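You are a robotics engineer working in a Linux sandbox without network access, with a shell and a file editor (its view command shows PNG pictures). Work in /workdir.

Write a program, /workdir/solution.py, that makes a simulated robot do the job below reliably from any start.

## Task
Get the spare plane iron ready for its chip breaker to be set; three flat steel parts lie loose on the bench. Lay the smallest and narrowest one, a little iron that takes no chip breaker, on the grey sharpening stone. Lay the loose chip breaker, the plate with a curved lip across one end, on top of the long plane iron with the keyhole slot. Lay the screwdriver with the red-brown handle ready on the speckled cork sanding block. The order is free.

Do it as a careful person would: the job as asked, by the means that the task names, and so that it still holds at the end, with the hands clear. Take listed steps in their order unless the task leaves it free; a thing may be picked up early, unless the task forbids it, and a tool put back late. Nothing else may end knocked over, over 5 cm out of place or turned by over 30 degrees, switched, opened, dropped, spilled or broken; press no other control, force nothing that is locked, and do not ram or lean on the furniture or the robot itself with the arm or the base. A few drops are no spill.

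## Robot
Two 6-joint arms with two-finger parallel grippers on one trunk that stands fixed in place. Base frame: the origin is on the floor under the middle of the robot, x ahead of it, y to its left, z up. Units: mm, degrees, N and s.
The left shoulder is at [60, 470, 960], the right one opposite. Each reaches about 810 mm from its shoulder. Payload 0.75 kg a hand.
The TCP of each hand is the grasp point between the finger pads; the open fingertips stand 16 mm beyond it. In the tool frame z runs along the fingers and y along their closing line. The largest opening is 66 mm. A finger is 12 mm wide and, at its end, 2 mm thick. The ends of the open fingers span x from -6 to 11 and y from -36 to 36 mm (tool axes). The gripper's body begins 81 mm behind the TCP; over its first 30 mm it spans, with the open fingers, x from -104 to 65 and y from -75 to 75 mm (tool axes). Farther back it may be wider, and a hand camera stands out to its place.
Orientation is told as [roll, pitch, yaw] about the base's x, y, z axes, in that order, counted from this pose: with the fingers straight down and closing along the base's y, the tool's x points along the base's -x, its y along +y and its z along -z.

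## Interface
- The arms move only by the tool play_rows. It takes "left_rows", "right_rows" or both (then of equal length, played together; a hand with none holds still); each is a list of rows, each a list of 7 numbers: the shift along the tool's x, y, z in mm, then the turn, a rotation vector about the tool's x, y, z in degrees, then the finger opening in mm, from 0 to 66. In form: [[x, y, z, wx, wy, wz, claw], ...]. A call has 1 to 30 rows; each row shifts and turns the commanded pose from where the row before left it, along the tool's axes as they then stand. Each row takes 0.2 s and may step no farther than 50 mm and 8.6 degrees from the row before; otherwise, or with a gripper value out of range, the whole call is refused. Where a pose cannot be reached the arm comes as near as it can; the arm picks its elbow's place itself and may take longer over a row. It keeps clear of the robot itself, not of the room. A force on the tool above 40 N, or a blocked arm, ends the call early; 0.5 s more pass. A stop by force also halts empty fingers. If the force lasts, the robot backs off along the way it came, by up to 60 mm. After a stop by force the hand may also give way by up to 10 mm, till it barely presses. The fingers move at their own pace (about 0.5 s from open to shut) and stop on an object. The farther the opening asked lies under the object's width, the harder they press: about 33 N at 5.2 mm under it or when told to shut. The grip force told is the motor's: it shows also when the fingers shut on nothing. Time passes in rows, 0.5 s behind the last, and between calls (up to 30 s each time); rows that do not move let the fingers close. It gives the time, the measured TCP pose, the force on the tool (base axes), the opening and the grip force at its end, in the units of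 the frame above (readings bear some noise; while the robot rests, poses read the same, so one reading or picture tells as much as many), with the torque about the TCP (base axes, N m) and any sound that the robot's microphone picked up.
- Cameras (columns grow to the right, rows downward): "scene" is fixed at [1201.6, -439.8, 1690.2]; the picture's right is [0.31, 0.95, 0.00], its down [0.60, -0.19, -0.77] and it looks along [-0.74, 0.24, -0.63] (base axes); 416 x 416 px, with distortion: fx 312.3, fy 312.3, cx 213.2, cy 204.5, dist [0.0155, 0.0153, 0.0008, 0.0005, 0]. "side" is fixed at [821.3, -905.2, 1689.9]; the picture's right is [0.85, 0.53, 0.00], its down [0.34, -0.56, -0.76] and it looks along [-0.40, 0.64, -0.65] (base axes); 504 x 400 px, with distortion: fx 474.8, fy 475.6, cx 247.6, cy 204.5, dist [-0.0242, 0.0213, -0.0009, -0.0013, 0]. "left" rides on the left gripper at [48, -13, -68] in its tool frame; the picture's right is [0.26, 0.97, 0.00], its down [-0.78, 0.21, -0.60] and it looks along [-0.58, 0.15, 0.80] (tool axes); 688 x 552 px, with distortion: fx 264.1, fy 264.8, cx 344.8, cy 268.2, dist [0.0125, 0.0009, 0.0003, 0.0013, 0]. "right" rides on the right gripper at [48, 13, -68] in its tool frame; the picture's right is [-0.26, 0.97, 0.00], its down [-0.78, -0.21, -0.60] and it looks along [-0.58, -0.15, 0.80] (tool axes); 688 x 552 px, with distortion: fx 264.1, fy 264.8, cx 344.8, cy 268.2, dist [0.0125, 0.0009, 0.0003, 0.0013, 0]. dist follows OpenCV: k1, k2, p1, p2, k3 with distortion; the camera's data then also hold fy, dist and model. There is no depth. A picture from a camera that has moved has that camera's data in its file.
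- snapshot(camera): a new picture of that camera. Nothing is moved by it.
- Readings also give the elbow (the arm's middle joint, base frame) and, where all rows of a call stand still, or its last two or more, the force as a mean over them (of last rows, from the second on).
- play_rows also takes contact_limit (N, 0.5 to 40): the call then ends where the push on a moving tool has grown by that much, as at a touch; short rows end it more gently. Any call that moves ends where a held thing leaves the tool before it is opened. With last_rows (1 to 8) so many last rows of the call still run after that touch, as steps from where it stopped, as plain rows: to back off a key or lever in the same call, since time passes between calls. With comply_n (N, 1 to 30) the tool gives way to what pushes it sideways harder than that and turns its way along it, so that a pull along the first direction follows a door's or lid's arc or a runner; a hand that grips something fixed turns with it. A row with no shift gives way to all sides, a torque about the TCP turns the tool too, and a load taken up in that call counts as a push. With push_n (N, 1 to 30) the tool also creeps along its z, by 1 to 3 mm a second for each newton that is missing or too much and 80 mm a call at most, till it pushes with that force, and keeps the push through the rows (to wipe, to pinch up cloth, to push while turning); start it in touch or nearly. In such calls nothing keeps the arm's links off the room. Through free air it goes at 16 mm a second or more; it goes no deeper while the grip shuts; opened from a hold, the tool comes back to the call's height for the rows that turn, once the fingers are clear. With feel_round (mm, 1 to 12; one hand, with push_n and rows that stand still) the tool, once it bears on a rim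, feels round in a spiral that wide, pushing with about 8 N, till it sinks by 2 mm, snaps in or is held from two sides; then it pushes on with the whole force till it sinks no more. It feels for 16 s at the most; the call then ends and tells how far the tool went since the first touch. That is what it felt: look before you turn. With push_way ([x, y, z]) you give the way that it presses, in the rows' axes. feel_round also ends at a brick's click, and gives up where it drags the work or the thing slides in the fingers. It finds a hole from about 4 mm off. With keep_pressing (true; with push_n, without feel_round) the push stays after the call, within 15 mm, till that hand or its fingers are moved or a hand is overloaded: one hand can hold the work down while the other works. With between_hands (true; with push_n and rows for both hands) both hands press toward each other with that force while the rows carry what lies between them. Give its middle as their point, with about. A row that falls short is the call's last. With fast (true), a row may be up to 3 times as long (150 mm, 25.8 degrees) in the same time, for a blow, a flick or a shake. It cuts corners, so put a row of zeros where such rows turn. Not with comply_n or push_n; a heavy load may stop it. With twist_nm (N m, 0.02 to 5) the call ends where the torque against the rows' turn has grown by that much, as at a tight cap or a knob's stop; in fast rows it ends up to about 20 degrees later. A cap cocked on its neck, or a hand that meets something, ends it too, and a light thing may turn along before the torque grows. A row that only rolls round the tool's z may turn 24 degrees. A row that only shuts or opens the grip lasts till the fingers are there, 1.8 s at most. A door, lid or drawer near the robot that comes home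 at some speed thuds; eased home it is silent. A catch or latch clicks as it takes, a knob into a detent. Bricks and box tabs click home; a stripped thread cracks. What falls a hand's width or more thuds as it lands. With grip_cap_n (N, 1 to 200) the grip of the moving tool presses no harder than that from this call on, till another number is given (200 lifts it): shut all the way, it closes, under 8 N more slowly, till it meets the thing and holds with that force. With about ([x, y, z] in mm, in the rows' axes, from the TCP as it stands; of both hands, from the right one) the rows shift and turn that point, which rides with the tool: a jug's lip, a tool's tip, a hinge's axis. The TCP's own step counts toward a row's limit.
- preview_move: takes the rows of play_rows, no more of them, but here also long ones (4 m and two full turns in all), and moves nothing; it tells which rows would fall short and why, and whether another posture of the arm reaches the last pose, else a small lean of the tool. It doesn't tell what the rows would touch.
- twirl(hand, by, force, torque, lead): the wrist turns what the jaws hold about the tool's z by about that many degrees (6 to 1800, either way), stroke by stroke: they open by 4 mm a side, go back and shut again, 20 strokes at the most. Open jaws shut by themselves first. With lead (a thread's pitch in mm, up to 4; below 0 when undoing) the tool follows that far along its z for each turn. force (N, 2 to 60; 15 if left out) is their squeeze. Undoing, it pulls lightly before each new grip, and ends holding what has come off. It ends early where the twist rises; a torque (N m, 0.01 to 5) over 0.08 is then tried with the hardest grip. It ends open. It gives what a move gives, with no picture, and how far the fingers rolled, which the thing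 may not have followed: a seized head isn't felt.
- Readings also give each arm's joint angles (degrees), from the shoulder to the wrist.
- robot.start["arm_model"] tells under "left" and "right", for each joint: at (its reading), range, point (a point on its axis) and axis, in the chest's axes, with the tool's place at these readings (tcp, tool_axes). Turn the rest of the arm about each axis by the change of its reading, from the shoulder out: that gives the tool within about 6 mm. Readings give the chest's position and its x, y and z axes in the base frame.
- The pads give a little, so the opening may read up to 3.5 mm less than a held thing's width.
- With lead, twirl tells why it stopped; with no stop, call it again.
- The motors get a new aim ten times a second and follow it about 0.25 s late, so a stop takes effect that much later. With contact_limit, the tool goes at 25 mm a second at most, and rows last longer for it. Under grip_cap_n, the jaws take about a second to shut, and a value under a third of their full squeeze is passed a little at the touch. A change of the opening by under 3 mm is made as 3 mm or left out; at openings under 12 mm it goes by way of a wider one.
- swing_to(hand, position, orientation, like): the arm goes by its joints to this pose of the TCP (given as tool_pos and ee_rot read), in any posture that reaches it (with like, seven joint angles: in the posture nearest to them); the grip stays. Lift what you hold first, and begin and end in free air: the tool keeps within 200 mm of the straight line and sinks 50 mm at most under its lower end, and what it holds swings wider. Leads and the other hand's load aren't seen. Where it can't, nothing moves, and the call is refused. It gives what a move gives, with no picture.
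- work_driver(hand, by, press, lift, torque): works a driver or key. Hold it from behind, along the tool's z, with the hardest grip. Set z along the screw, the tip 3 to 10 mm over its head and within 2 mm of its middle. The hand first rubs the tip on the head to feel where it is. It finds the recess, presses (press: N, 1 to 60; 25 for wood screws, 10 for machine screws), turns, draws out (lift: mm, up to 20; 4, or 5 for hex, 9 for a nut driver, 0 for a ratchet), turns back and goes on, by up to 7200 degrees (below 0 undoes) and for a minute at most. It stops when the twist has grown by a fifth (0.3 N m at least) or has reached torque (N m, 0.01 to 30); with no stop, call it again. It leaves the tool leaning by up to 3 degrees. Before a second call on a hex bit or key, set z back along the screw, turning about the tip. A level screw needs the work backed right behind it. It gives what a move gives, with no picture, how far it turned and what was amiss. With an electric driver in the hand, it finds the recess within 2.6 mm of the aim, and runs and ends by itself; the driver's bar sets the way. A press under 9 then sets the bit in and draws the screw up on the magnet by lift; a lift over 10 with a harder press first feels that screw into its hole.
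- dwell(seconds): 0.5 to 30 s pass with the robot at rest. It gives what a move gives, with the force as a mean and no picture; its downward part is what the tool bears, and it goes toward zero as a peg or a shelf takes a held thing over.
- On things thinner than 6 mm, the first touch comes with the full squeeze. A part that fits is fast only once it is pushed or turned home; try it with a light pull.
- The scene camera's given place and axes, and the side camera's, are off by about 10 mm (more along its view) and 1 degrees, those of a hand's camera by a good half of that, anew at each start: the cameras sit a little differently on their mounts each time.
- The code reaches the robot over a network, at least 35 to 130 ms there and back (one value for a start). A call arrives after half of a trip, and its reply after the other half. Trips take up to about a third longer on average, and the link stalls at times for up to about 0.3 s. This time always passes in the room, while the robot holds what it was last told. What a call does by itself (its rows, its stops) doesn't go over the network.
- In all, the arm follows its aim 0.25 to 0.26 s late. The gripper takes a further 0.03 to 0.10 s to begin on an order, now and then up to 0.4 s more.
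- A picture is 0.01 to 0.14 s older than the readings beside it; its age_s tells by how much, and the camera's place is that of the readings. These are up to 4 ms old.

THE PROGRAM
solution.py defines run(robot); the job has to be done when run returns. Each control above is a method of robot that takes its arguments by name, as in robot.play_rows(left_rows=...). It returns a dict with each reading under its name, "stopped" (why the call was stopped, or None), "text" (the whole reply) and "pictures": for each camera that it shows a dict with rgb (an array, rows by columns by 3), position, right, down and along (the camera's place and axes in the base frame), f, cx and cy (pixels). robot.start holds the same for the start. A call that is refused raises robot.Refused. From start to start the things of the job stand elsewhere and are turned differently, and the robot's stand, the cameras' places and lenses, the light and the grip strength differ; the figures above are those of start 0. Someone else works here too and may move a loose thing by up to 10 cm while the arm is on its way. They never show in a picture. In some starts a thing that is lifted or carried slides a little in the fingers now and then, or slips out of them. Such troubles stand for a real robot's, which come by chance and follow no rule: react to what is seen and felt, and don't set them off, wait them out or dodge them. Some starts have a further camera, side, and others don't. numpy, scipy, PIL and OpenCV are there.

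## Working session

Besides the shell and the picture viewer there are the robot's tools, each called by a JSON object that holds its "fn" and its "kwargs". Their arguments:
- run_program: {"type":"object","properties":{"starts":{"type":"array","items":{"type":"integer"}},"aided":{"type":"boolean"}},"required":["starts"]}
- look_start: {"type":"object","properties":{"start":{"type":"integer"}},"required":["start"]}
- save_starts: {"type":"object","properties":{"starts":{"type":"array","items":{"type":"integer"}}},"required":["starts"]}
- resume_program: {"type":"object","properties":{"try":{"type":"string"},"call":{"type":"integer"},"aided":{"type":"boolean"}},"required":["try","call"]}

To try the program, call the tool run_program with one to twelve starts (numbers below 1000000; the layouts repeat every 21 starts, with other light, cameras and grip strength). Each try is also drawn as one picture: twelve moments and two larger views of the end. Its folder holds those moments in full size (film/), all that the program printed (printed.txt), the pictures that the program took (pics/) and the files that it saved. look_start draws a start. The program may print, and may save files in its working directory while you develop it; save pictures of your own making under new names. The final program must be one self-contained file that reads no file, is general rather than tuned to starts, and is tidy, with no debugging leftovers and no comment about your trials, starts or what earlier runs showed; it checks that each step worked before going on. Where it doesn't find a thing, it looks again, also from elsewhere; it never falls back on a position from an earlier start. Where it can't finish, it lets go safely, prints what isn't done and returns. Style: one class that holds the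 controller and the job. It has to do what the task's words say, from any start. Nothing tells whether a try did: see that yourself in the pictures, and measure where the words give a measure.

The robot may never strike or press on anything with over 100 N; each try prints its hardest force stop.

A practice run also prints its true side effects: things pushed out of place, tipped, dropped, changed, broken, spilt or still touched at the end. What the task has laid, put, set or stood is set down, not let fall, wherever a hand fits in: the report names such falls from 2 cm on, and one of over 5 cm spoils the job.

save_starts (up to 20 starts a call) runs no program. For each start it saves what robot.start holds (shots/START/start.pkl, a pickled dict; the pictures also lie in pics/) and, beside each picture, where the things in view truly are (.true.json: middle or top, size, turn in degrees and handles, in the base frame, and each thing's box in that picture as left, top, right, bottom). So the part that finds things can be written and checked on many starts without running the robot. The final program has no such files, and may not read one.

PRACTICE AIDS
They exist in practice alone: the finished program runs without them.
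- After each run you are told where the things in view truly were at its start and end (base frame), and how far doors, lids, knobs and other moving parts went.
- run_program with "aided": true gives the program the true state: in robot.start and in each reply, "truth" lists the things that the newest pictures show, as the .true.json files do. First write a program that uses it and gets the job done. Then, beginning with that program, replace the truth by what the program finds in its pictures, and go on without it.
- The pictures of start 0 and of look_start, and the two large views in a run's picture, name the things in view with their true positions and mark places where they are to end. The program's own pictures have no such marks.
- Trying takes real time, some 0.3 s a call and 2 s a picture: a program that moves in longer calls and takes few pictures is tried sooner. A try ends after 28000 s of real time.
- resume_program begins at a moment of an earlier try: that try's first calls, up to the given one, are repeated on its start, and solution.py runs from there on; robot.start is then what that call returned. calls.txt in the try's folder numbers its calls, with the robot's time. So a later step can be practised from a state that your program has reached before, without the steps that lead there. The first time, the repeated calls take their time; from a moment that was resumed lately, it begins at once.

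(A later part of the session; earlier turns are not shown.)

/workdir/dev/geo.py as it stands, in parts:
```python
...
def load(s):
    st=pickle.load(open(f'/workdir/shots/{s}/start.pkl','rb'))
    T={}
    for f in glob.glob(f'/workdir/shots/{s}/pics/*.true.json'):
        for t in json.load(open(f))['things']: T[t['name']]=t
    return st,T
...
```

View /workdir/tmp/m1.png

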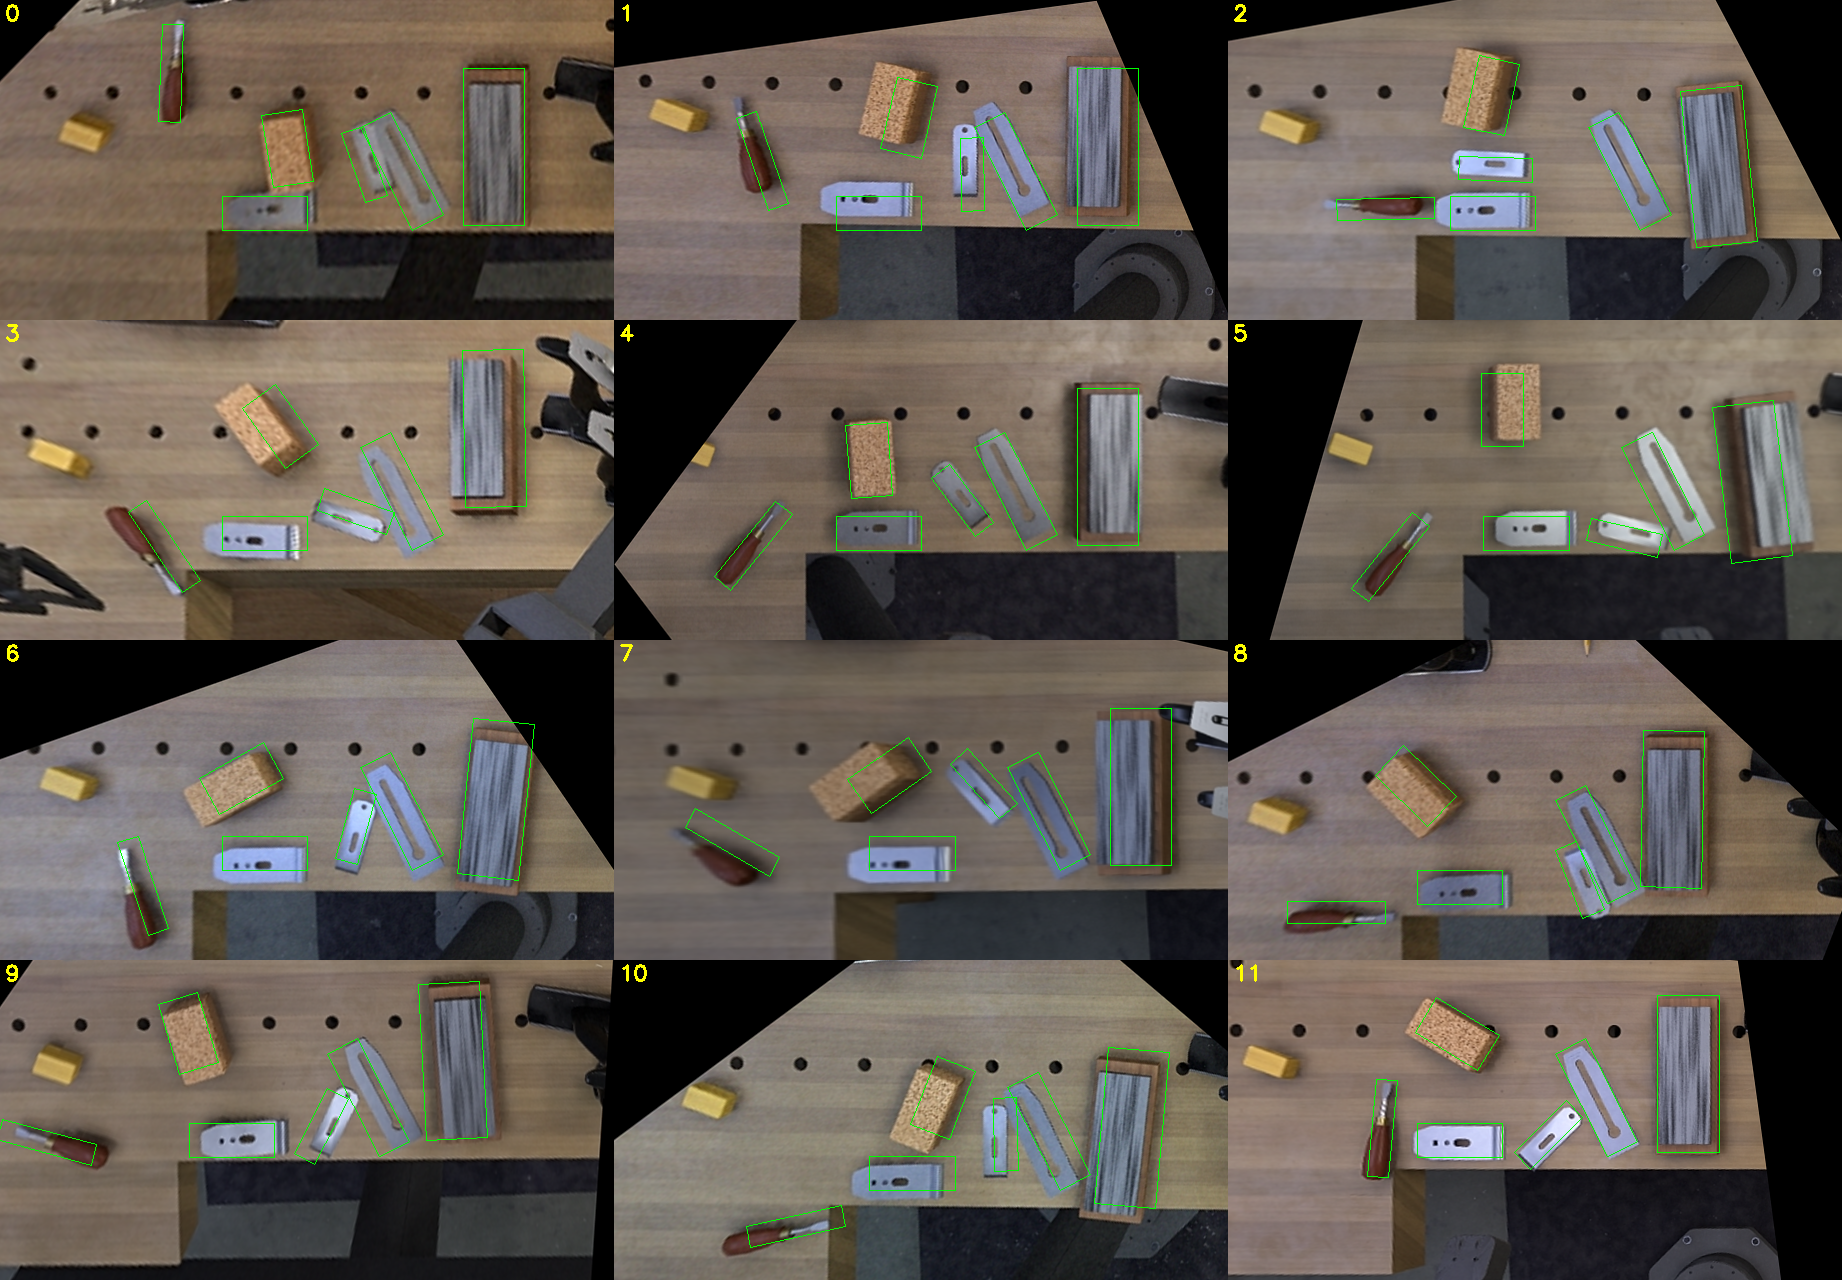

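View /workdir/tmp/m2.png

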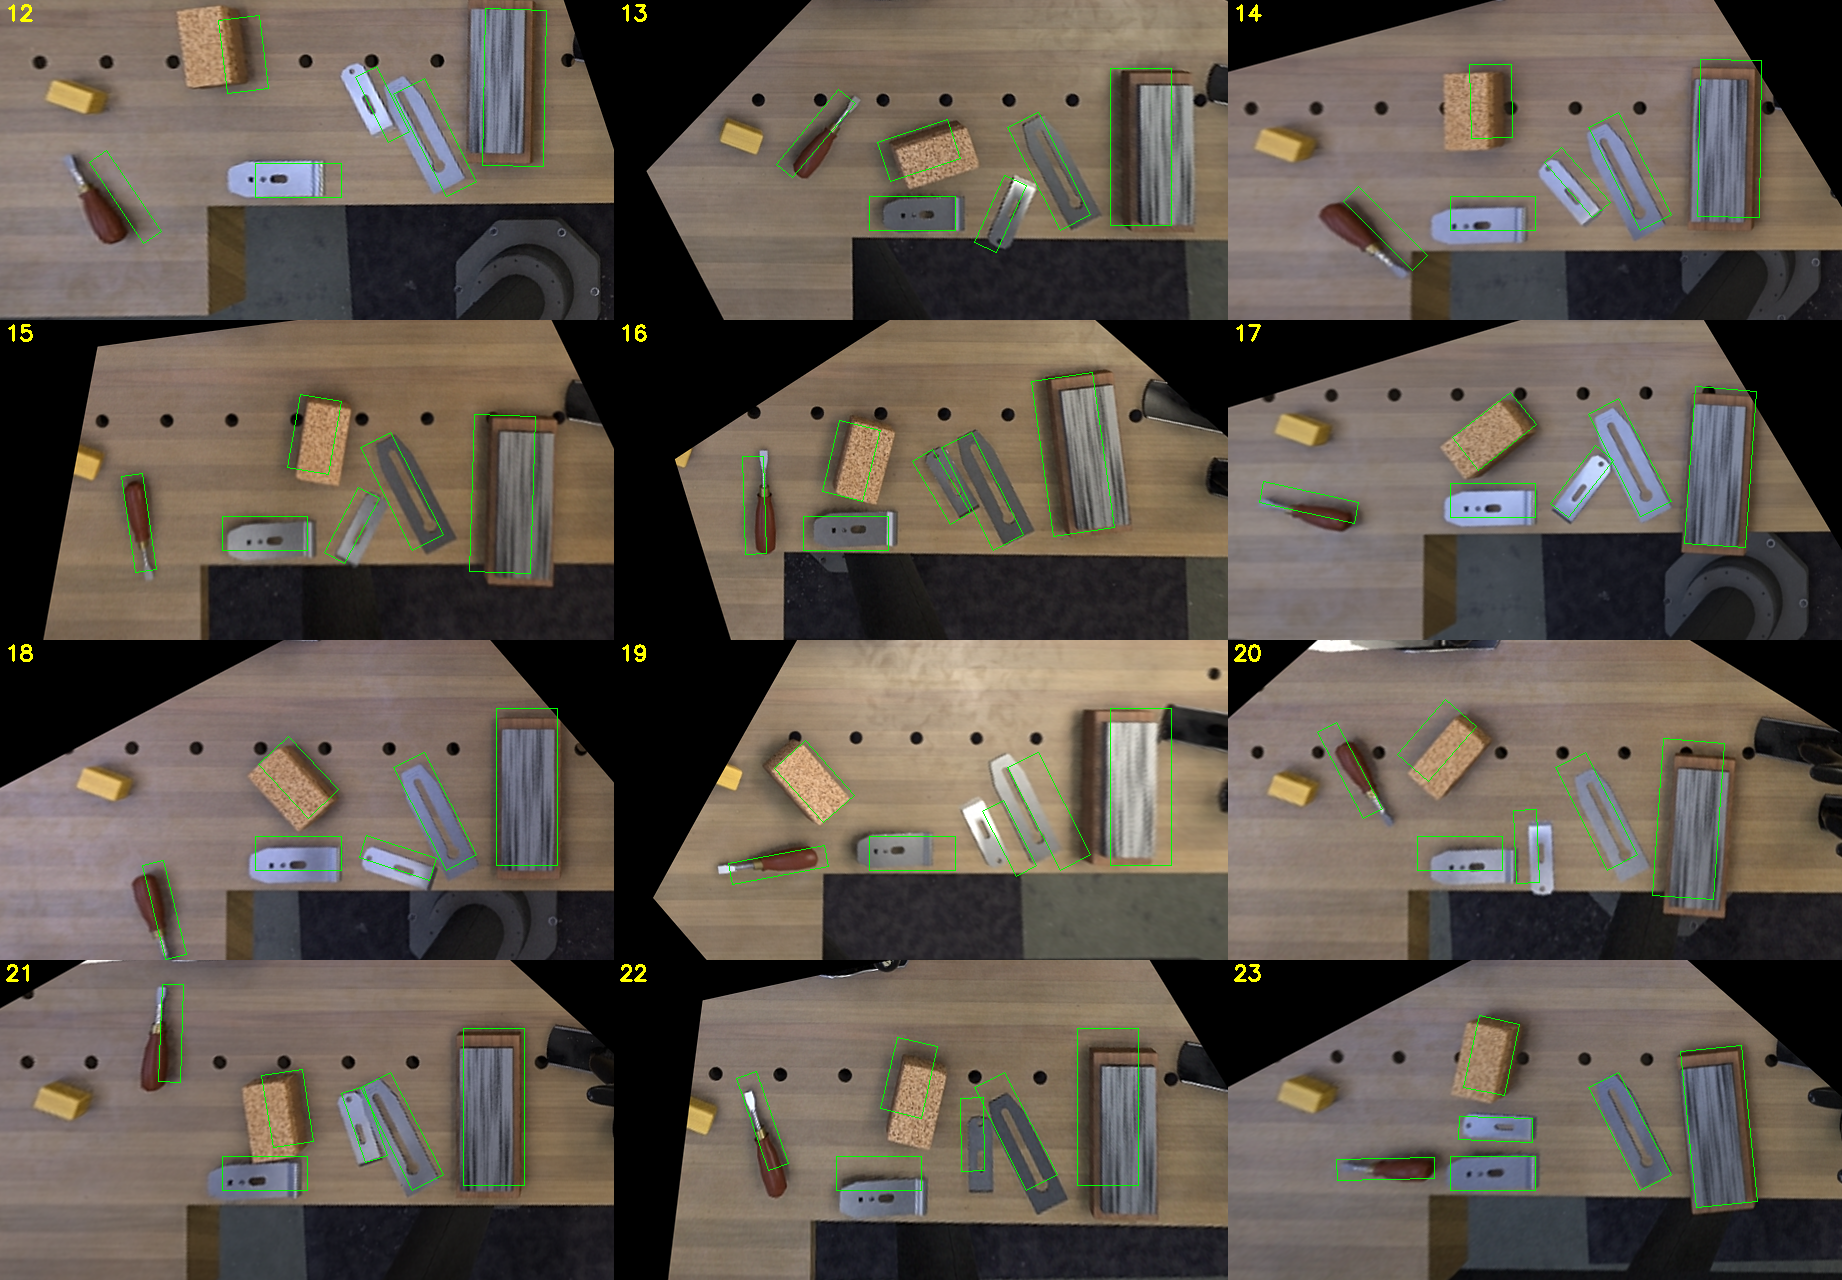

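```bash
cd /workdir; cat > dev/mounts.py <<'E'
import sys; sys.path.insert(0,'dev')
from geo import *
from scipy.spatial.transform import Rotation as Ro
np.set_printoptions(precision=2,suppress=True,linewidth=200)
for s in range(0,40,2):
    st,T=load(s)
    for h in('left','right'):
        R=Ro.from_euler('xyz',st[h+'_ee_rot'],degrees=True).as_matrix()@np.diag([-1,1,-1.])
        p=st['pictures'][h]
        print(s,h,R.T@(p['position']-st[h+'_tool_pos']),R.T@p['right'],R.T@p['along'],p['f'],p['cx'],p['cy'],p['dist'], st[h+'_gripper_width'])
E
python3 dev/mounts.py
cat > solution.py <<'E'
import numpy as np, pickle, time
from scipy.spatial.transform import Rotation as Ro
np.set_printoptions(precision=2,suppress=True,linewidth=200)
R0=np.diag([-1,1,-1.])
def rot(e): return Ro.from_euler('xyz',e,degrees=True).as_matrix()@R0
def run(robot):
    log=[]
    st=robot.start
    print(st.keys()); print([m for m in dir(robot) if not m.startswith('_')])
    print(st.get('truth'))
    h='left'
    cmd=[np.array(st[h+'_tool_pos']),rot(st[h+'_ee_rot'])]
    def go(p,e,claw,step=30,tag='',**kw):
        R=rot(e); p=np.array(p,float)
        rv=Ro.from_matrix(cmd[1].T@R).as_rotvec()
        n=int(max(1,np.ceil(np.linalg.norm(p-cmd[0])/step),np.ceil(np.degrees(np.linalg.norm(rv))/8)))
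        rows=[];Rc=cmd[1]
        for i in range(n):
            rows.append([*(Rc.T@(p-cmd[0])/n),*np.degrees(rv/n),claw]); Rc=Rc@Ro.from_rotvec(rv/n).as_matrix()
        t=time.time()
        r=robot.play_rows(**{h+'_rows':[[float(x) for x in a] for a in rows]},**kw)
        cmd[0]=p;cmd[1]=R
        print('go',p,e,'->',r[h+'_tool_pos'],r[h+'_ee_rot'],r[h+'_ft_force'],r[h+'_gripper_width'],r['stopped'],list(r['pictures']),r['time'],round(time.time()-t,1))
        log.append(('go',p,e,r)); return r
    def snap(c):
        t=time.time()
        r=robot.snapshot(camera=c); log.append(('snap',c,None,r)); print('snap',list(r.keys()),r.get(h+'_tool_pos'),r.get('time'),round(time.time()-t,1)); return r
    r=go([440,123,1000],[0,0,0],66); print(r['text'])
    r=snap(h); print(r['text'])
    go([440,123,1000],[0,0,0],66)
    go([440,123,1000],[0,0,-90],66);snap(h)
    go([440,123,950],[0,0,-90],66);snap(h)
    go([440,123,930],[0,0,-90],66);snap(h)
    for d in (1,2,3,4,6,8,6,4,2,0,-2,-4):
        go([440+d,123,930],[0,0,-90],66)
    go([440,123,980],[0,0,-90],66)
    go([499,-17,980],[0,0,0],66);snap(h)
    go([499,-17,940],[0,0,0],66);snap(h)
    go([499,-17,940],[0,0,0],30);snap(h)
    go([499,-17,940],[0,0,0],0);snap(h)
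    go([504,-82,970],[0,0,27],66);snap(h)
    go([540,-220,1000],[0,0,0],66);snap(h)
    go([584,78,1000],[0,0,0],66);snap(h)
    go([519,298,980],[0,0,19],66);snap(h)
    pickle.dump(log,open('log.pkl','wb'))
E
```

```text
0 left [ 47.05 -13.38 -68.49] [ 0.25  0.97 -0.  ] [-0.58  0.15  0.8 ] 264.1 344.8 268.2 [0.01 0.   0.   0.   0.  ] 66.1
0 right [ 47.73  12.64 -67.54] [-0.26  0.97 -0.  ] [-0.58 -0.15  0.8 ] 264.1 344.8 268.2 [0.01 0.   0.   0.   0.  ] 66.1
2 left [ 46.65 -12.89 -68.19] [0.26 0.97 0.  ] [-0.58  0.15  0.8 ] 264.1 344.8 268.2 [0.01 0.   0.   0.   0.  ] 65.9
2 right [ 47.95  12.39 -67.78] [-0.26  0.97 -0.  ] [-0.58 -0.15  0.8 ] 264.1 344.8 268.2 [0.01 0.   0.   0.   0.  ] 65.9
4 left [ 46.57 -12.49 -68.11] [ 0.25  0.97 -0.  ] [-0.58  0.15  0.8 ] 264.1 344.8 268.2 [0.01 0.   0.   0.   0.  ] 66.1
4 right [ 47.49  12.06 -67.86] [-0.26  0.97 -0.  ] [-0.57 -0.15  0.8 ] 264.1 344.8 268.2 [0.01 0.   0.   0.   0.  ] 66.1
6 left [ 47.36 -13.21 -68.07] [0.26 0.97 0.  ] [-0.58  0.15  0.8 ] 264.1 344.8 268.2 [0.01 0.   0.   0.   0.  ] 65.9
6 right [ 48.05  12.65 -67.93] [-0.25  0.97 -0.  ] [-0.58 -0.15  0.8 ] 264.1 344.8 268.2 [0.01 0.   0.   0.   0.  ] 65.9
8 left [ 47.22 -13.24 -68.18] [0.26 0.97 0.  ] [-0.58  0.15  0.8 ] 264.1 344.8 268.2 [0.01 0.   0.   0.   0.  ] 66.0
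8 right [ 47.91  12.74 -67.81] [-0.26  0.97  0.  ] [-0.58 -0.15  0.8 ] 264.1 344.8 268.2 [0.01 0.   0.   0.   0.  ] 66.0
10 left [ 46.98 -13.17 -68.24] [0.25 0.97 0.  ] [-0.58  0.15  0.8 ] 264.1 344.8 268.2 [0.01 0.   0.   0.   0.  ] 65.9
10 right [ 47.95  12.11 -67.65] [-0.26  0.97 -0.  ] [-0.58 -0.15  0.8 ] 264.1 344.8 268.2 [0.01 0.   0.   0.   0.  ] 65.9
12 left [ 46.8  -12.92 -68.29] [ 0.26  0.97 -0.  ] [-0.58  0.15  0.8 ] 264.1 344.8 268.2 [0.01 0.   0.   0.   0.  ] 65.9
12 right [ 47.32  12.49 -68.15] [-0.26  0.97  0.  ] [-0.58 -0.15  0.8 ] 264.1 344.8 268.2 [0.01 0.   0.   0.   0.  ] 65.9
14 left [ 47.02 -13.24 -68.29] [0.26 0.97 0.  ] [-0.58  0.15  0.8 ] 264.1 344.8 268.2 [0.01 0.   0.   0.   0.  ] 66.1
14 right [ 47.85  12.39 -67.78] [-0.25  0.97  0.  ] [-0.58 -0.15  0.8 ] 264.1 344.8 268.2 [0.01 0.   0.   0.   0.  ] 66.1
16 left [ 47.58 -11.89 -68.1 ] [0.26 0.97 0.  ] [-0.58  0.15  0.8 ] 264.1 344.8 268.2 [0.01 0.   0.   0.   0.  ] 66.0
16 right [ 47.33  12.47 -67.89] [-0.26  0.97 -0.  ] [-0.58 -0.15  0.8 ] 264.1 344.8 268.2 [0.01 0.   0.   0.   0.  ] 66.0
18 left [ 47.38 -12.1  -68.58] [ 0.25  0.97 -0.  ] [-0.58  0.15  0.8 ] 264.1 344.8 268.2 [0.01 0.   0.   0.   0.  ] 66.0
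18 right [ 47.27  12.51 -67.78] [-0.26  0.97  0.  ] [-0.58 -0.15  0.8 ] 264.1 344.8 268.2 [0.01 0.   0.   0.   0.  ] 66.0
20 left [ 46.86 -11.92 -68.24] [0.25 0.97 0.  ] [-0.58  0.15  0.8 ] 264.1 344.8 268.2 [0.01 0.   0.   0.   0.  ] 66.0
20 right [ 47.16  12.19 -67.89] [-0.26  0.97  0.  ] [-0.58 -0.15  0.8 ] 264.1 344.8 268.2 [0.01 0.   0.   0.   0.  ] 66.0
22 left [ 48.17 -12.79 -68.  ] [ 0.26  0.97 -0.  ] [-0.58  0.15  0.8 ] 264.1 344.8 268.2 [0.01 0.   0.   0.   0.  ] 66.0
22 right [ 47.37  13.13 -67.96] [-0.26  0.97 -0.  ] [-0.58 -0.15  0.8 ] 264.1 344.8 268.2 [0.01 0.   0.   0.   0.  ] 66.0
24 left [ 46.53 -12.67 -67.99] [0.26 0.97 0.  ] [-0.58  0.15  0.8 ] 264.1 344.8 268.2 [0.01 0.   0.   0.   0.  ] 66.0
24 right [ 47.27  12.11 -67.78] [-0.26  0.97  0.  ] [-0.58 -0.15  0.8 ] 264.1 344.8 268.2 [0.01 0.   0.   0.   0.  ] 66.0
26 left [ 50.11 -12.89 -67.06] [ 0.26  0.97 -0.  ] [-0.58  0.15  0.8 ] 264.1 344.8 268.2 [0.01 0.   0.   0.   0.  ] 66.0
26 right [ 47.41  13.05 -68.3 ] [-0.26  0.97 -0.  ] [-0.58 -0.15  0.8 ] 264.1 344.8 268.2 [0.01 0.   0.   0.   0.  ] 66.0
28 left [ 47.83 -13.17 -68.09] [ 0.26  0.97 -0.  ] [-0.58  0.15  0.8 ] 264.1 344.8 268.2 [0.01 0.   0.   0.   0.  ] 66.0
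28 right [ 48.13  12.47 -68.1 ] [-0.26  0.97 -0.  ] [-0.58 -0.15  0.8 ] 264.1 344.8 268.2 [0.01 0.   0.   0.   0.  ] 66.0
30 left [ 46.63 -12.39 -68.17] [0.26 0.97 0.  ] [-0.58  0.15  0.8 ] 264.1 344.8 268.2 [0.01 0.   0.   0.   0.  ] 65.9
30 right [ 47.56  12.3  -67.72] [-0.26  0.97 -0.  ] [-0.58 -0.15  0.8 ] 264.1 344.8 268.2 [0.01 0.   0.   0.   0.  ] 65.9
32 left [ 47.47 -13.9  -68.39] [ 0.26  0.97 -0.  ] [-0.58  0.15  0.8 ] 264.1 344.8 268.2 [0.01 0.   0.   0.   0.  ] 66.0
32 right [ 47.86  12.59 -67.89] [-0.26  0.97 -0.  ] [-0.58 -0.15  0.8 ] 264.1 344.8 268.2 [0.01 0.   0.   0.   0.  ] 66.0
34 left [ 48.43 -12.67 -68.18] [ 0.26  0.97 -0.  ] [-0.58  0.15  0.8 ] 264.1 344.8 268.2 [0.01 0.   0.   0.   0.  ] 66.0
34 right [ 47.53  13.31 -67.75] [-0.26  0.97  0.  ] [-0.58 -0.15  0.8 ] 264.1 344.8 268.2 [0.01 0.   0.   0.   0.  ] 66.0
36 left [ 47.78 -13.31 -68.09] [0.26 0.97 0.  ] [-0.58  0.15  0.8 ] 264.1 344.8 268.2 [0.01 0.   0.   0.   0.  ] 66.0
36 right [ 48.05  12.69 -67.79] [-0.25  0.97  0.  ] [-0.58 -0.15  0.8 ] 264.1 344.8 268.2 [0.01 0.   0.   0.   0.  ] 66.0
38 left [ 47.07 -11.87 -68.32] [ 0.26  0.97 -0.  ] [-0.58  0.15  0.8 ] 264.1 344.8 268.2 [0.01 0.   0.   0.   0.  ] 66.1
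38 right [ 47.13  12.49 -67.77] [-0.26  0.97  0.  ] [-0.58 -0.15  0.8 ] 264.1 344.8 268.2 [0.01 0.   0.   0.   0.  ] 66.1
```

{"fn": "run_program", "kwargs": {"starts": [1], "aided": true}}

```text
start 1: the program ran to its end; ended at 31 s after 38 calls; force stops 0; side effects: none; picture: runs/003_start1/film.png
truly, at the start (base frame, mm): block plane iron middle [499.0, -17.0, 881.0], turned -89.0 degrees; diamond sharpening stone middle [540.0, -220.0, 893.0], turned 90.0 degrees; spare chip breaker middle [440.0, 123.0, 888.0], turned 0.0 degrees; spare iron middle [504.0, -82.0, 881.0], turned -63.0 degrees; chip breaker screwdriver middle [519.0, 298.0, 890.0], turned 109.0 degrees; sanding block middle [584.0, 78.0, 895.0], turned 167.0 degrees; spare chip breaker screw middle [440.0, 142.0, 883.0], turned to 179.9 degrees (shut 0.0, open 180.0); beeswax block middle [560.0, 400.0, 891.0], turned 70.0 degrees; smoothing plane lateral lever middle [515.0, -465.0, 985.0], turned to 0.0 degrees (shut -24.0, open 24.0)
truly, at the end (base frame, mm): block plane iron middle [499.0, -17.0, 881.0], turned -89.0 degrees; diamond sharpening stone middle [540.0, -220.0, 893.0], turned 90.0 degrees; spare chip breaker middle [440.0, 123.0, 888.0], turned 0.0 degrees; spare iron middle [504.0, -82.0, 881.0], turned -63.0 degrees; chip breaker screwdriver middle [519.0, 298.0, 890.0], turned 109.0 degrees; sanding block middle [584.0, 78.0, 895.0], turned 167.0 degrees; beeswax block middle [560.0, 400.0, 891.0], turned 70.0 degrees; short jack plane lateral lever middle [807.0, 277.0, 983.0], turned to 0.0 degrees (shut -24.0, open 24.0); short jack plane cam lever middle [806.0, 254.0, 985.0], turned to -0.0 degrees (shut 0.0, open 95.0);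 short jack plane depth wheel middle [806.0, 249.0, 911.0], turned to 60.0 degrees (shut -120.0, open 240.0); short jack plane middle [805.0, 231.0, 943.0], turned -2.0 degrees; short jack plane iron middle [805.0, 235.0, 946.0], turned -2.0 degrees; short jack plane lever cap middle [804.0, 209.0, 935.0], turned -2.0 degrees; short jack plane chip breaker middle [804.0, 211.0, 927.0], turned -2.0 degrees; brass bench dog middle [822.0, 467.0, 863.0], turned 0.0 degrees; brass bench dog middle [932.0, 467.0, 863.0], turned 0.0 degrees
truly, parts that move: spare chip breaker screw turns from 0 (shut) to 180 (open) degrees: 179.9 at the start, 179.9 to 179.9 on the way, 179.9 at the end; smoothing plane lateral lever turns from -24 (shut) to 24 (open) degrees: 0 at the start, 0 to 0 on the way, 0 at the end; short jack plane cam lever turns from 0 (shut) to 95 (open) degrees: -0 at the start, -0 to -0 on the way, -0 at the end; short jack plane depth wheel turns from -120 (shut) to 240 (open) degrees: 60 at the start, 60 to 60 on the way, 60 at the end; short jack plane lateral lever turns from -24 (shut) to 24 (open) degrees: 0 at the start, 0 to 0 on the way, 0 at the end
 0, -90] -> [444.2, 120.6, 933.1] [0.1, -0.3, -90.0] [-17.0, 14.1, -3.5] 66.0 None [] 11.8 0.7
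go [448. 123. 930.] [0, 0, -90] -> [445.6, 121.2, 932.7] [0.1, -0.3, -90.0] [-15.8, 13.0, -3.0] 66.0 None [] 12.6 0.4
go [446. 123. 930.] [0, 0, -90] -> [445.9, 121.1, 932.7] [0.1, -0.3, -90.0] [4.4, -4.6, 4.3] 66.0 None [] 13.4 0.4
go [444. 123. 930.] [0, 0, -90] -> [445.4, 121.9, 930.7] [-0.1, -0.1, -90.0] [7.7, -5.2, 4.3] 66.0 None [] 14.2 0.4
go [442. 123. 930.] [0, 0, -90] -> [443.5, 122.2, 927.4] [-0.4, 0.1, -90.0] [10.0, -7.9, 3.8] 66.0 None [] 15.0 0.5
go [440. 123. 930.] [0, 0, -90] -> [441.4, 122.8, 924.4] [-0.7, 0.4, -90.0] [12.3, -10.6, 3.4] 66.0 None [] 15.8 0.5
go [438. 123. 930.] [0, 0, -90] -> [438.4, 123.5, 919.3] [-1.1, 0.8, -90.0] [16.1, -13.6, 1.4] 66.0 None [] 16.6 0.6
go [436. 123. 930.] [0, 0, -90] -> [436.1, 124.1, 915.7] [-1.4, 1.0, -89.9] [18.3, -16.1, 0.1] 66.0 None [] 17.4 0.7
go [440. 123. 980.] [0, 0, -90] -> [437.4, 124.0, 961.6] [-1.5, 1.2, -89.9] [0.3, -0.4, -7.0] 66.0 None [] 18.4 0.7
go [499. -17. 980.] [0, 0, 0] -> [462.3, 74.0, 984.2] [-0.1, -0.6, -57.1] [-8.5, 9.4, -1.8] 66.0 None [] 20.0 0.9
snap ['stopped', 'text', 'taken', 'truth', 'pictures'] None None 1.0
go [499. -17. 940.] [0, 0, 0] -> [459.7, 75.5, 918.0] [-0.8, 2.4, -57.2] [24.4, -24.8, 3.1] 66.0 None [] 21.2 0.6
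snap ['stopped', 'text', 'taken', 'truth', 'pictures'] None None 1.0
go [499. -17. 940.] [0, 0, 0] -> [461.2, 74.0, 924.8] [-0.5, 1.2, -57.1] [19.1, -17.8, 1.2] 30.1 None [] 22.3 0.6
snap ['stopped', 'text', 'taken', 'truth', 'pictures'] None None 1.2
go [499. -17. 940.] [0, 0, 0] -> [460.9, 74.2, 925.0] [-0.5, 1.3, -57.1] [18.2, -17.2, 1.1] 0.0 None [] 23.4 0.6
snap ['stopped', 'text', 'taken', 'truth', 'pictures'] None None 0.9
go [504. -82. 970.] [0, 0, 27] -> [412.5, 35.5, 971.8] [-0.1, -0.1, -30.3] [-10.1, 12.8, -3.5] 66.0 None [] 25.0 0.9
snap ['stopped', 'text', 'taken', 'truth', 'pictures'] None None 1.0
go [ 540. -220. 1000.] [0, 0, 0] -> [383.1, 6.5, 979.2] [0.1, -0.1, -37.1] [-2.0, 4.6, 0.1] 66.0 None [] 26.2 0.8
snap ['stopped', 'text', 'taken', 'truth', 'pictures'] None None 1.1
go [ 584.   78. 1000.] [0, 0, 0] -> [523.2, 147.5, 976.0] [-0.2, 0.2, -37.4] [-12.4, 9.7, -3.7] 66.0 None [] 28.5 1.4
snap ['stopped', 'text', 'taken', 'truth', 'pictures'] None None 1.2
go [519. 298. 980.] [0, 0, 19] -> [606.4, 360.6, 957.2] [-0.5, -0.5, -18.5] [-14.2, 2.5, -1.6] 66.0 None [] 30.8 1.4
snap ['stopped', 'text', 'taken', 'truth', 'pictures'] None None 1.1
```

```bash
cd /workdir; ls runs/003_start1 runs/003_start1/*/; cut -c1-900 runs/003_start1/printed.txt | head -70; cat runs/003_start1/calls.txt | cut -c1-200 | head -40
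```

```text
runs/003_start1:
calls.txt
film
film.png
log.pkl
pics
printed.txt
solution.py

runs/003_start1/film/:
00_0s.png
01_6s.png
02_6s.png
03_11s.png
04_11s.png
05_17s.png
06_17s.png
07_22s.png
08_22s.png
09_28s.png
10_28s.png
11_31s.png

runs/003_start1/pics/:
000_left.json
000_left.png
000_right.json
000_right.png
000_scene.json
000_scene.png
000_side.json
000_side.png
002_left.json
002_left.png
006_left.json
006_left.png
008_left.json
008_left.png
010_left.json
010_left.png
027_left.json
027_left.png
029_left.json
029_left.png
032_left.json
032_left.png
034_left.json
034_left.png
036_left.json
036_left.png
038_left.json
038_left.png
041_left.json
041_left.png
043_left.json
043_left.png
dict_keys(['stopped', 'text', 'time', 'left_tool_pos', 'left_ee_rot', 'left_ft_force', 'left_ft_torque', 'left_gripper_width', 'left_gripper_force', 'left_joint angles', 'left_elbow', 'right_tool_pos', 'right_ee_rot', 'right_ft_force', 'right_ft_torque', 'right_gripper_width', 'right_gripper_force', 'right_joint angles', 'right_elbow', 'chest position', 'chest axes', 'truth', 'pictures', 'arm_model'])
['Refused', 'start']
[{'name': 'block plane iron', 'centre': [499.0, -17.0, 881.0], 'size': [35.0, 110.0, 3.0], 'yaw': -89.0, 'tilt': 0, 'foot_top_z': [880.0, 883.0]}, {'name': 'diamond sharpening stone', 'centre': [540.0, -220.0, 893.0], 'size': [92.0, 235.0, 26.0], 'yaw': 90.0, 'tilt': 0, 'foot_top_z': [880.0, 906.0]}, {'name': 'spare chip breaker', 'centre': [440.0, 123.0, 888.0], 'size': [51.0, 128.0, 5.0], 'yaw': 0.0, 'tilt': 5, 'foot_top_z': [880.0, 896.0]}, {'name': 'spare iron', 'centre': [504.0, -82.0, 881.0], 'size': [51.0, 173.0, 2.0], 'yaw': -63.0, 'tilt': 0, 'foot_top_z': [880.0, 882.0]}, {'name': 'chip breaker screwdriver', 'centre': [519.0, 298.0, 890.0], 'size': [32.0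, 146.0, 26.0], 'yaw': 109.0, 'tilt': 4, 'foot_top_z': [872.0, 908.0]}, {'name': 'sanding block', 'centre': [584.0, 78.0, 895.0], 'size': [110.0, 62.0, 30.0], 'yaw': 167.0, 'tilt': 0, 'foot_top_z': [880.0, 910.0]}, {'name': 'spar
go [ 440.  123. 1000.] [0, 0, 0] -> [437.9, 120.9, 1003.2] [-0.1, -0.1, 0.2] [-17.1, 15.1, -8.6] 66.0 None [] 1.8 1.4
time: 1.8
left_tool_pos: [437.9, 120.9, 1003.2]
left_ee_rot: [-0.1, -0.1, 0.2]
left_ft_force: [-17.1, 15.1, -8.6]
left_ft_torque: [-0.28, -0.33, 0.04]
left_gripper_width: 66.0
left_gripper_force: 0.0
left_joint angles: [42.7, 33.5, 0.0, 51.5, 0.0, 94.9, 42.9]
left_elbow: [217.8, 323.9, 1177.0]
right_tool_pos: [274.3, -94.0, 1056.9]
right_ee_rot: [-0.7, 0.3, 0.1]
right_ft_force: [-5.0, -7.8, -4.7]
right_ft_torque: [0.36, -0.09, 0.01]
right_gripper_width: 66.0
right_gripper_force: 0.1
right_joint angles: [60.3, 15.2, 0.0, 70.4, 0.0, 95.1, 60.2]
right_elbow: [127.0, -352.1, 1234.0]
left joints allow a turn about the tool's z of: [210.0, -130.0]
chest position: [0.1, 0.1, 960.0]
chest axes: [[1.0, 0.0, 0.0], [0.0, 1.0, 0.0], [0.0, 0.0, 1.0]]
snap ['stopped', 'text', 'taken', 'truth', 'pictures'] None None 1.5
taken
go [ 440.  123. 1000.] [0, 0, 0] -> [438.3, 120.6, 1003.5] [-0.1, -0.1, 0.2] [-17.9, 15.1, -7.5] 66.0 None [] 2.7 0.5
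go [ 440.  123. 1000.] [0, 0, -90] -> [439.6, 121.8, 1000.1] [-0.1, -0.1, -89.7] [7.0, -6.9, 6.1] 66.0 None [] 5.7 1.7
snap ['stopped', 'text', 'taken', 'truth', 'pictures'] None None 1.3
go [440. 123. 950.] [0, 0, -90] -> [438.1, 122.3, 945.7] [-0.6, 0.4, -90.0] [10.9, -10.7, 3.0] 66.0 None [] 6.8 0.8
snap ['stopped', 'text', 'taken', 'truth', 'pictures'] None None 0.9
go [440. 123. 930.] [0, 0, -90] -> [438.5, 121.6, 931.2] [-0.1, -0.1, -90.0] [6.7, -5.1, 4.6] 66.0 None [] 7.7 0.5
snap ['stopped', 'text', 'taken', 'truth', 'pictures'] None None 1.0
go [441. 123. 930.] [0, 0, -90] -> [438.4, 121.6, 930.7] [-0.1, -0.1, -90.0] [-4.3, 3.8, -0.2] 66.0 None [] 8.6 0.5
go [442. 123. 930.] [0, 0, -90] -> [439.1, 121.2, 932.1] [0.1, -0.3, -90.0] [-16.3, 13.2, -4.0] 66.0 None [] 9.4 0.5
go [443. 123. 930.] [0, 0, -90] -> [439.6, 121.4, 933.0] [0.1, -0.3, -90.0] [-16.0, 13.9, -3.6] 66.0 None [] 10.2 0.4
go [444. 123. 930.] [0, 0, -90] -> [441.4, 122.0, 932.7] [0.1, -0.3, -90.0] [-16.1, 13.6, -4.1] 66.0 None [] 11.1 0.4
go [446. 123. 930.] [0, 0, -90] -> [444.2, 120.6, 933.1] [0.1, -0.3, -90.0] [-17.0, 14.1, -3.5] 66.0 None [] 11.8 0.7
go [448. 123. 930.] [0, 0, -90] -> [445.6, 121.2, 932.7] [0.1, -0.3, -90.0] [-15.8, 13.0, -3.0] 66.0 None [] 12.6 0.4
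go [446. 123. 930.] [0, 0, -90] -> [445.9, 121.1, 932.7] [0.1, -0.3, -90.0] [4.4, -4.6, 4.3] 66.0 None [] 13.4 0.4
go [444. 123. 930.] [0, 0, -90] -> [445.4, 121.9, 930.7] [-0.1, -0.1, -90.0] [7.7, -5.2, 4.3] 66.0 None [] 14.2 0.4
go [442. 123. 930.] [0, 0, -90] -> [443.5, 122.2, 927.4] [-0.4, 0.1, -90.0] [10.0, -7.9, 3.8] 66.0 None [] 15.0 0.5
go [440. 123. 930.] [0, 0, -90] -> [441.4, 122.8, 924.4] [-0.7, 0.4, -90.0] [12.3, -10.6, 3.4] 66.0 None [] 15.8 0.5
go [438. 123. 930.] [0, 0, -90] -> [438.4, 123.5, 919.3] [-1.1, 0.8, -90.0] [16.1, -13.6, 1.4] 66.0 None [] 16.6 0.6
go [436. 123. 930.] [0, 0, -90] -> [436.1, 124.1, 915.7] [-1.4, 1.0, -89.9] [18.3, -16.1, 0.1] 66.0 None [] 17.4 0.7
go [440. 123. 980.] [0, 0, -90] -> [437.4, 124.0, 961.6] [-1.5, 1.2, -89.9] [0.3, -0.4, -7.0] 66.0 None [] 18.4 0.7
go [499. -17. 980.] [0, 0, 0] -> [462.3, 74.0, 984.2] [-0.1, -0.6, -57.1] [-8.5, 9.4, -1.8] 66.0 None [] 20.0 0.9
snap ['stopped', 'text', 'taken', 'truth', 'pictures'] None None 1.0
go [499. -17. 940.] [0, 0, 0] -> [459.7, 75.5, 918.0] [-0.8, 2.4, -57.2] [24.4, -24.8, 3.1] 66.0 None [] 21.2 0.6
snap ['stopped', 'text', 'taken', 'truth', 'pictures'] None None 1.0
go [499. -17. 940.] [0, 0, 0] -> [461.2, 74.0, 924.8] [-0.5, 1.2, -57.1] [19.1, -17.8, 1.2] 30.1 None [] 22.3 0.6
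snap ['stopped', 'text', 'taken', 'truth', 'pictures'] None None 1.2
go [499. -17. 940.] [0, 0, 0] -> [460.9, 74.2, 925.0] [-0.5, 1.3, -57.1] [18.2, -17.2, 1.1] 0.0 None [] 23.4 0.6
snap ['stopped', 'text', 'taken', 'truth', 'pictures'] None None 0.9
go [504. -82. 970.] [0, 0, 27] -> [412.5, 35.5, 971.8] [-0.1, -0.1, -30.3] [-10.1, 12.8, -3.5] 66.0 None [] 25.0 0.9
snap ['stopped', 'text', 'taken', 'truth', 'pictures'] None None 1.0
go [ 540. -220. 1000.] [0, 0, 0] -> [383.1, 6.5, 979.2] [0.1, -0.1, -37.1] [-2.0, 4.6, 0.1] 66.0 None [] 26.2 0.8
snap ['stopped', 'text', 'taken', 'truth', 'pictures'] None None 1.1
go [ 584.   78. 1000.] [0, 0, 0] -> [523.2, 147.5, 976.0] [-0.2, 0.2, -37.4] [-12.4, 9.7, -3.7] 66.0 None [] 28.5 1.4
snap ['stopped', 'text', 'taken', 'truth', 'pictures'] None None 1.2
go [519. 298. 980.] [0, 0, 19] -> [606.4, 360.6, 957.2] [-0.5, -0.5, -18.5] [-14.2, 2.5, -1.6] 66.0 None [] 30.8 1.4
snap ['stopped', 'text', 'taken', 'truth', 'pictures'] None None 1.1
1 1.8 s play_rows
2 1.9 s snapshot
3 2.7 s play_rows
4 5.7 s play_rows
5 5.8 s snapshot
6 6.8 s play_rows
7 6.9 s snapshot
8 7.7 s play_rows
9 7.8 s snapshot
10 8.6 s play_rows
11 9.4 s play_rows
12 10.2 s play_rows
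13 11.1 s play_rows
14 11.8 s play_rows
15 12.6 s play_rows
16 13.4 s play_rows
17 14.2 s play_rows
18 15.0 s play_rows
19 15.8 s play_rows
20 16.6 s play_rows
21 17.4 s play_rows
22 18.4 s play_rows
23 20.0 s play_rows
24 20.1 s snapshot
25 21.2 s play_rows
26 21.3 s snapshot
27 22.3 s play_rows
28 22.4 s snapshot
29 23.4 s play_rows
30 23.5 s snapshot
31 25.0 s play_rows
32 25.1 s snapshot
33 26.2 s play_rows
34 26.3 s snapshot
35 28.5 s play_rows
36 28.6 s snapshot
37 30.8 s play_rows
38 30.9 s snapshot
```

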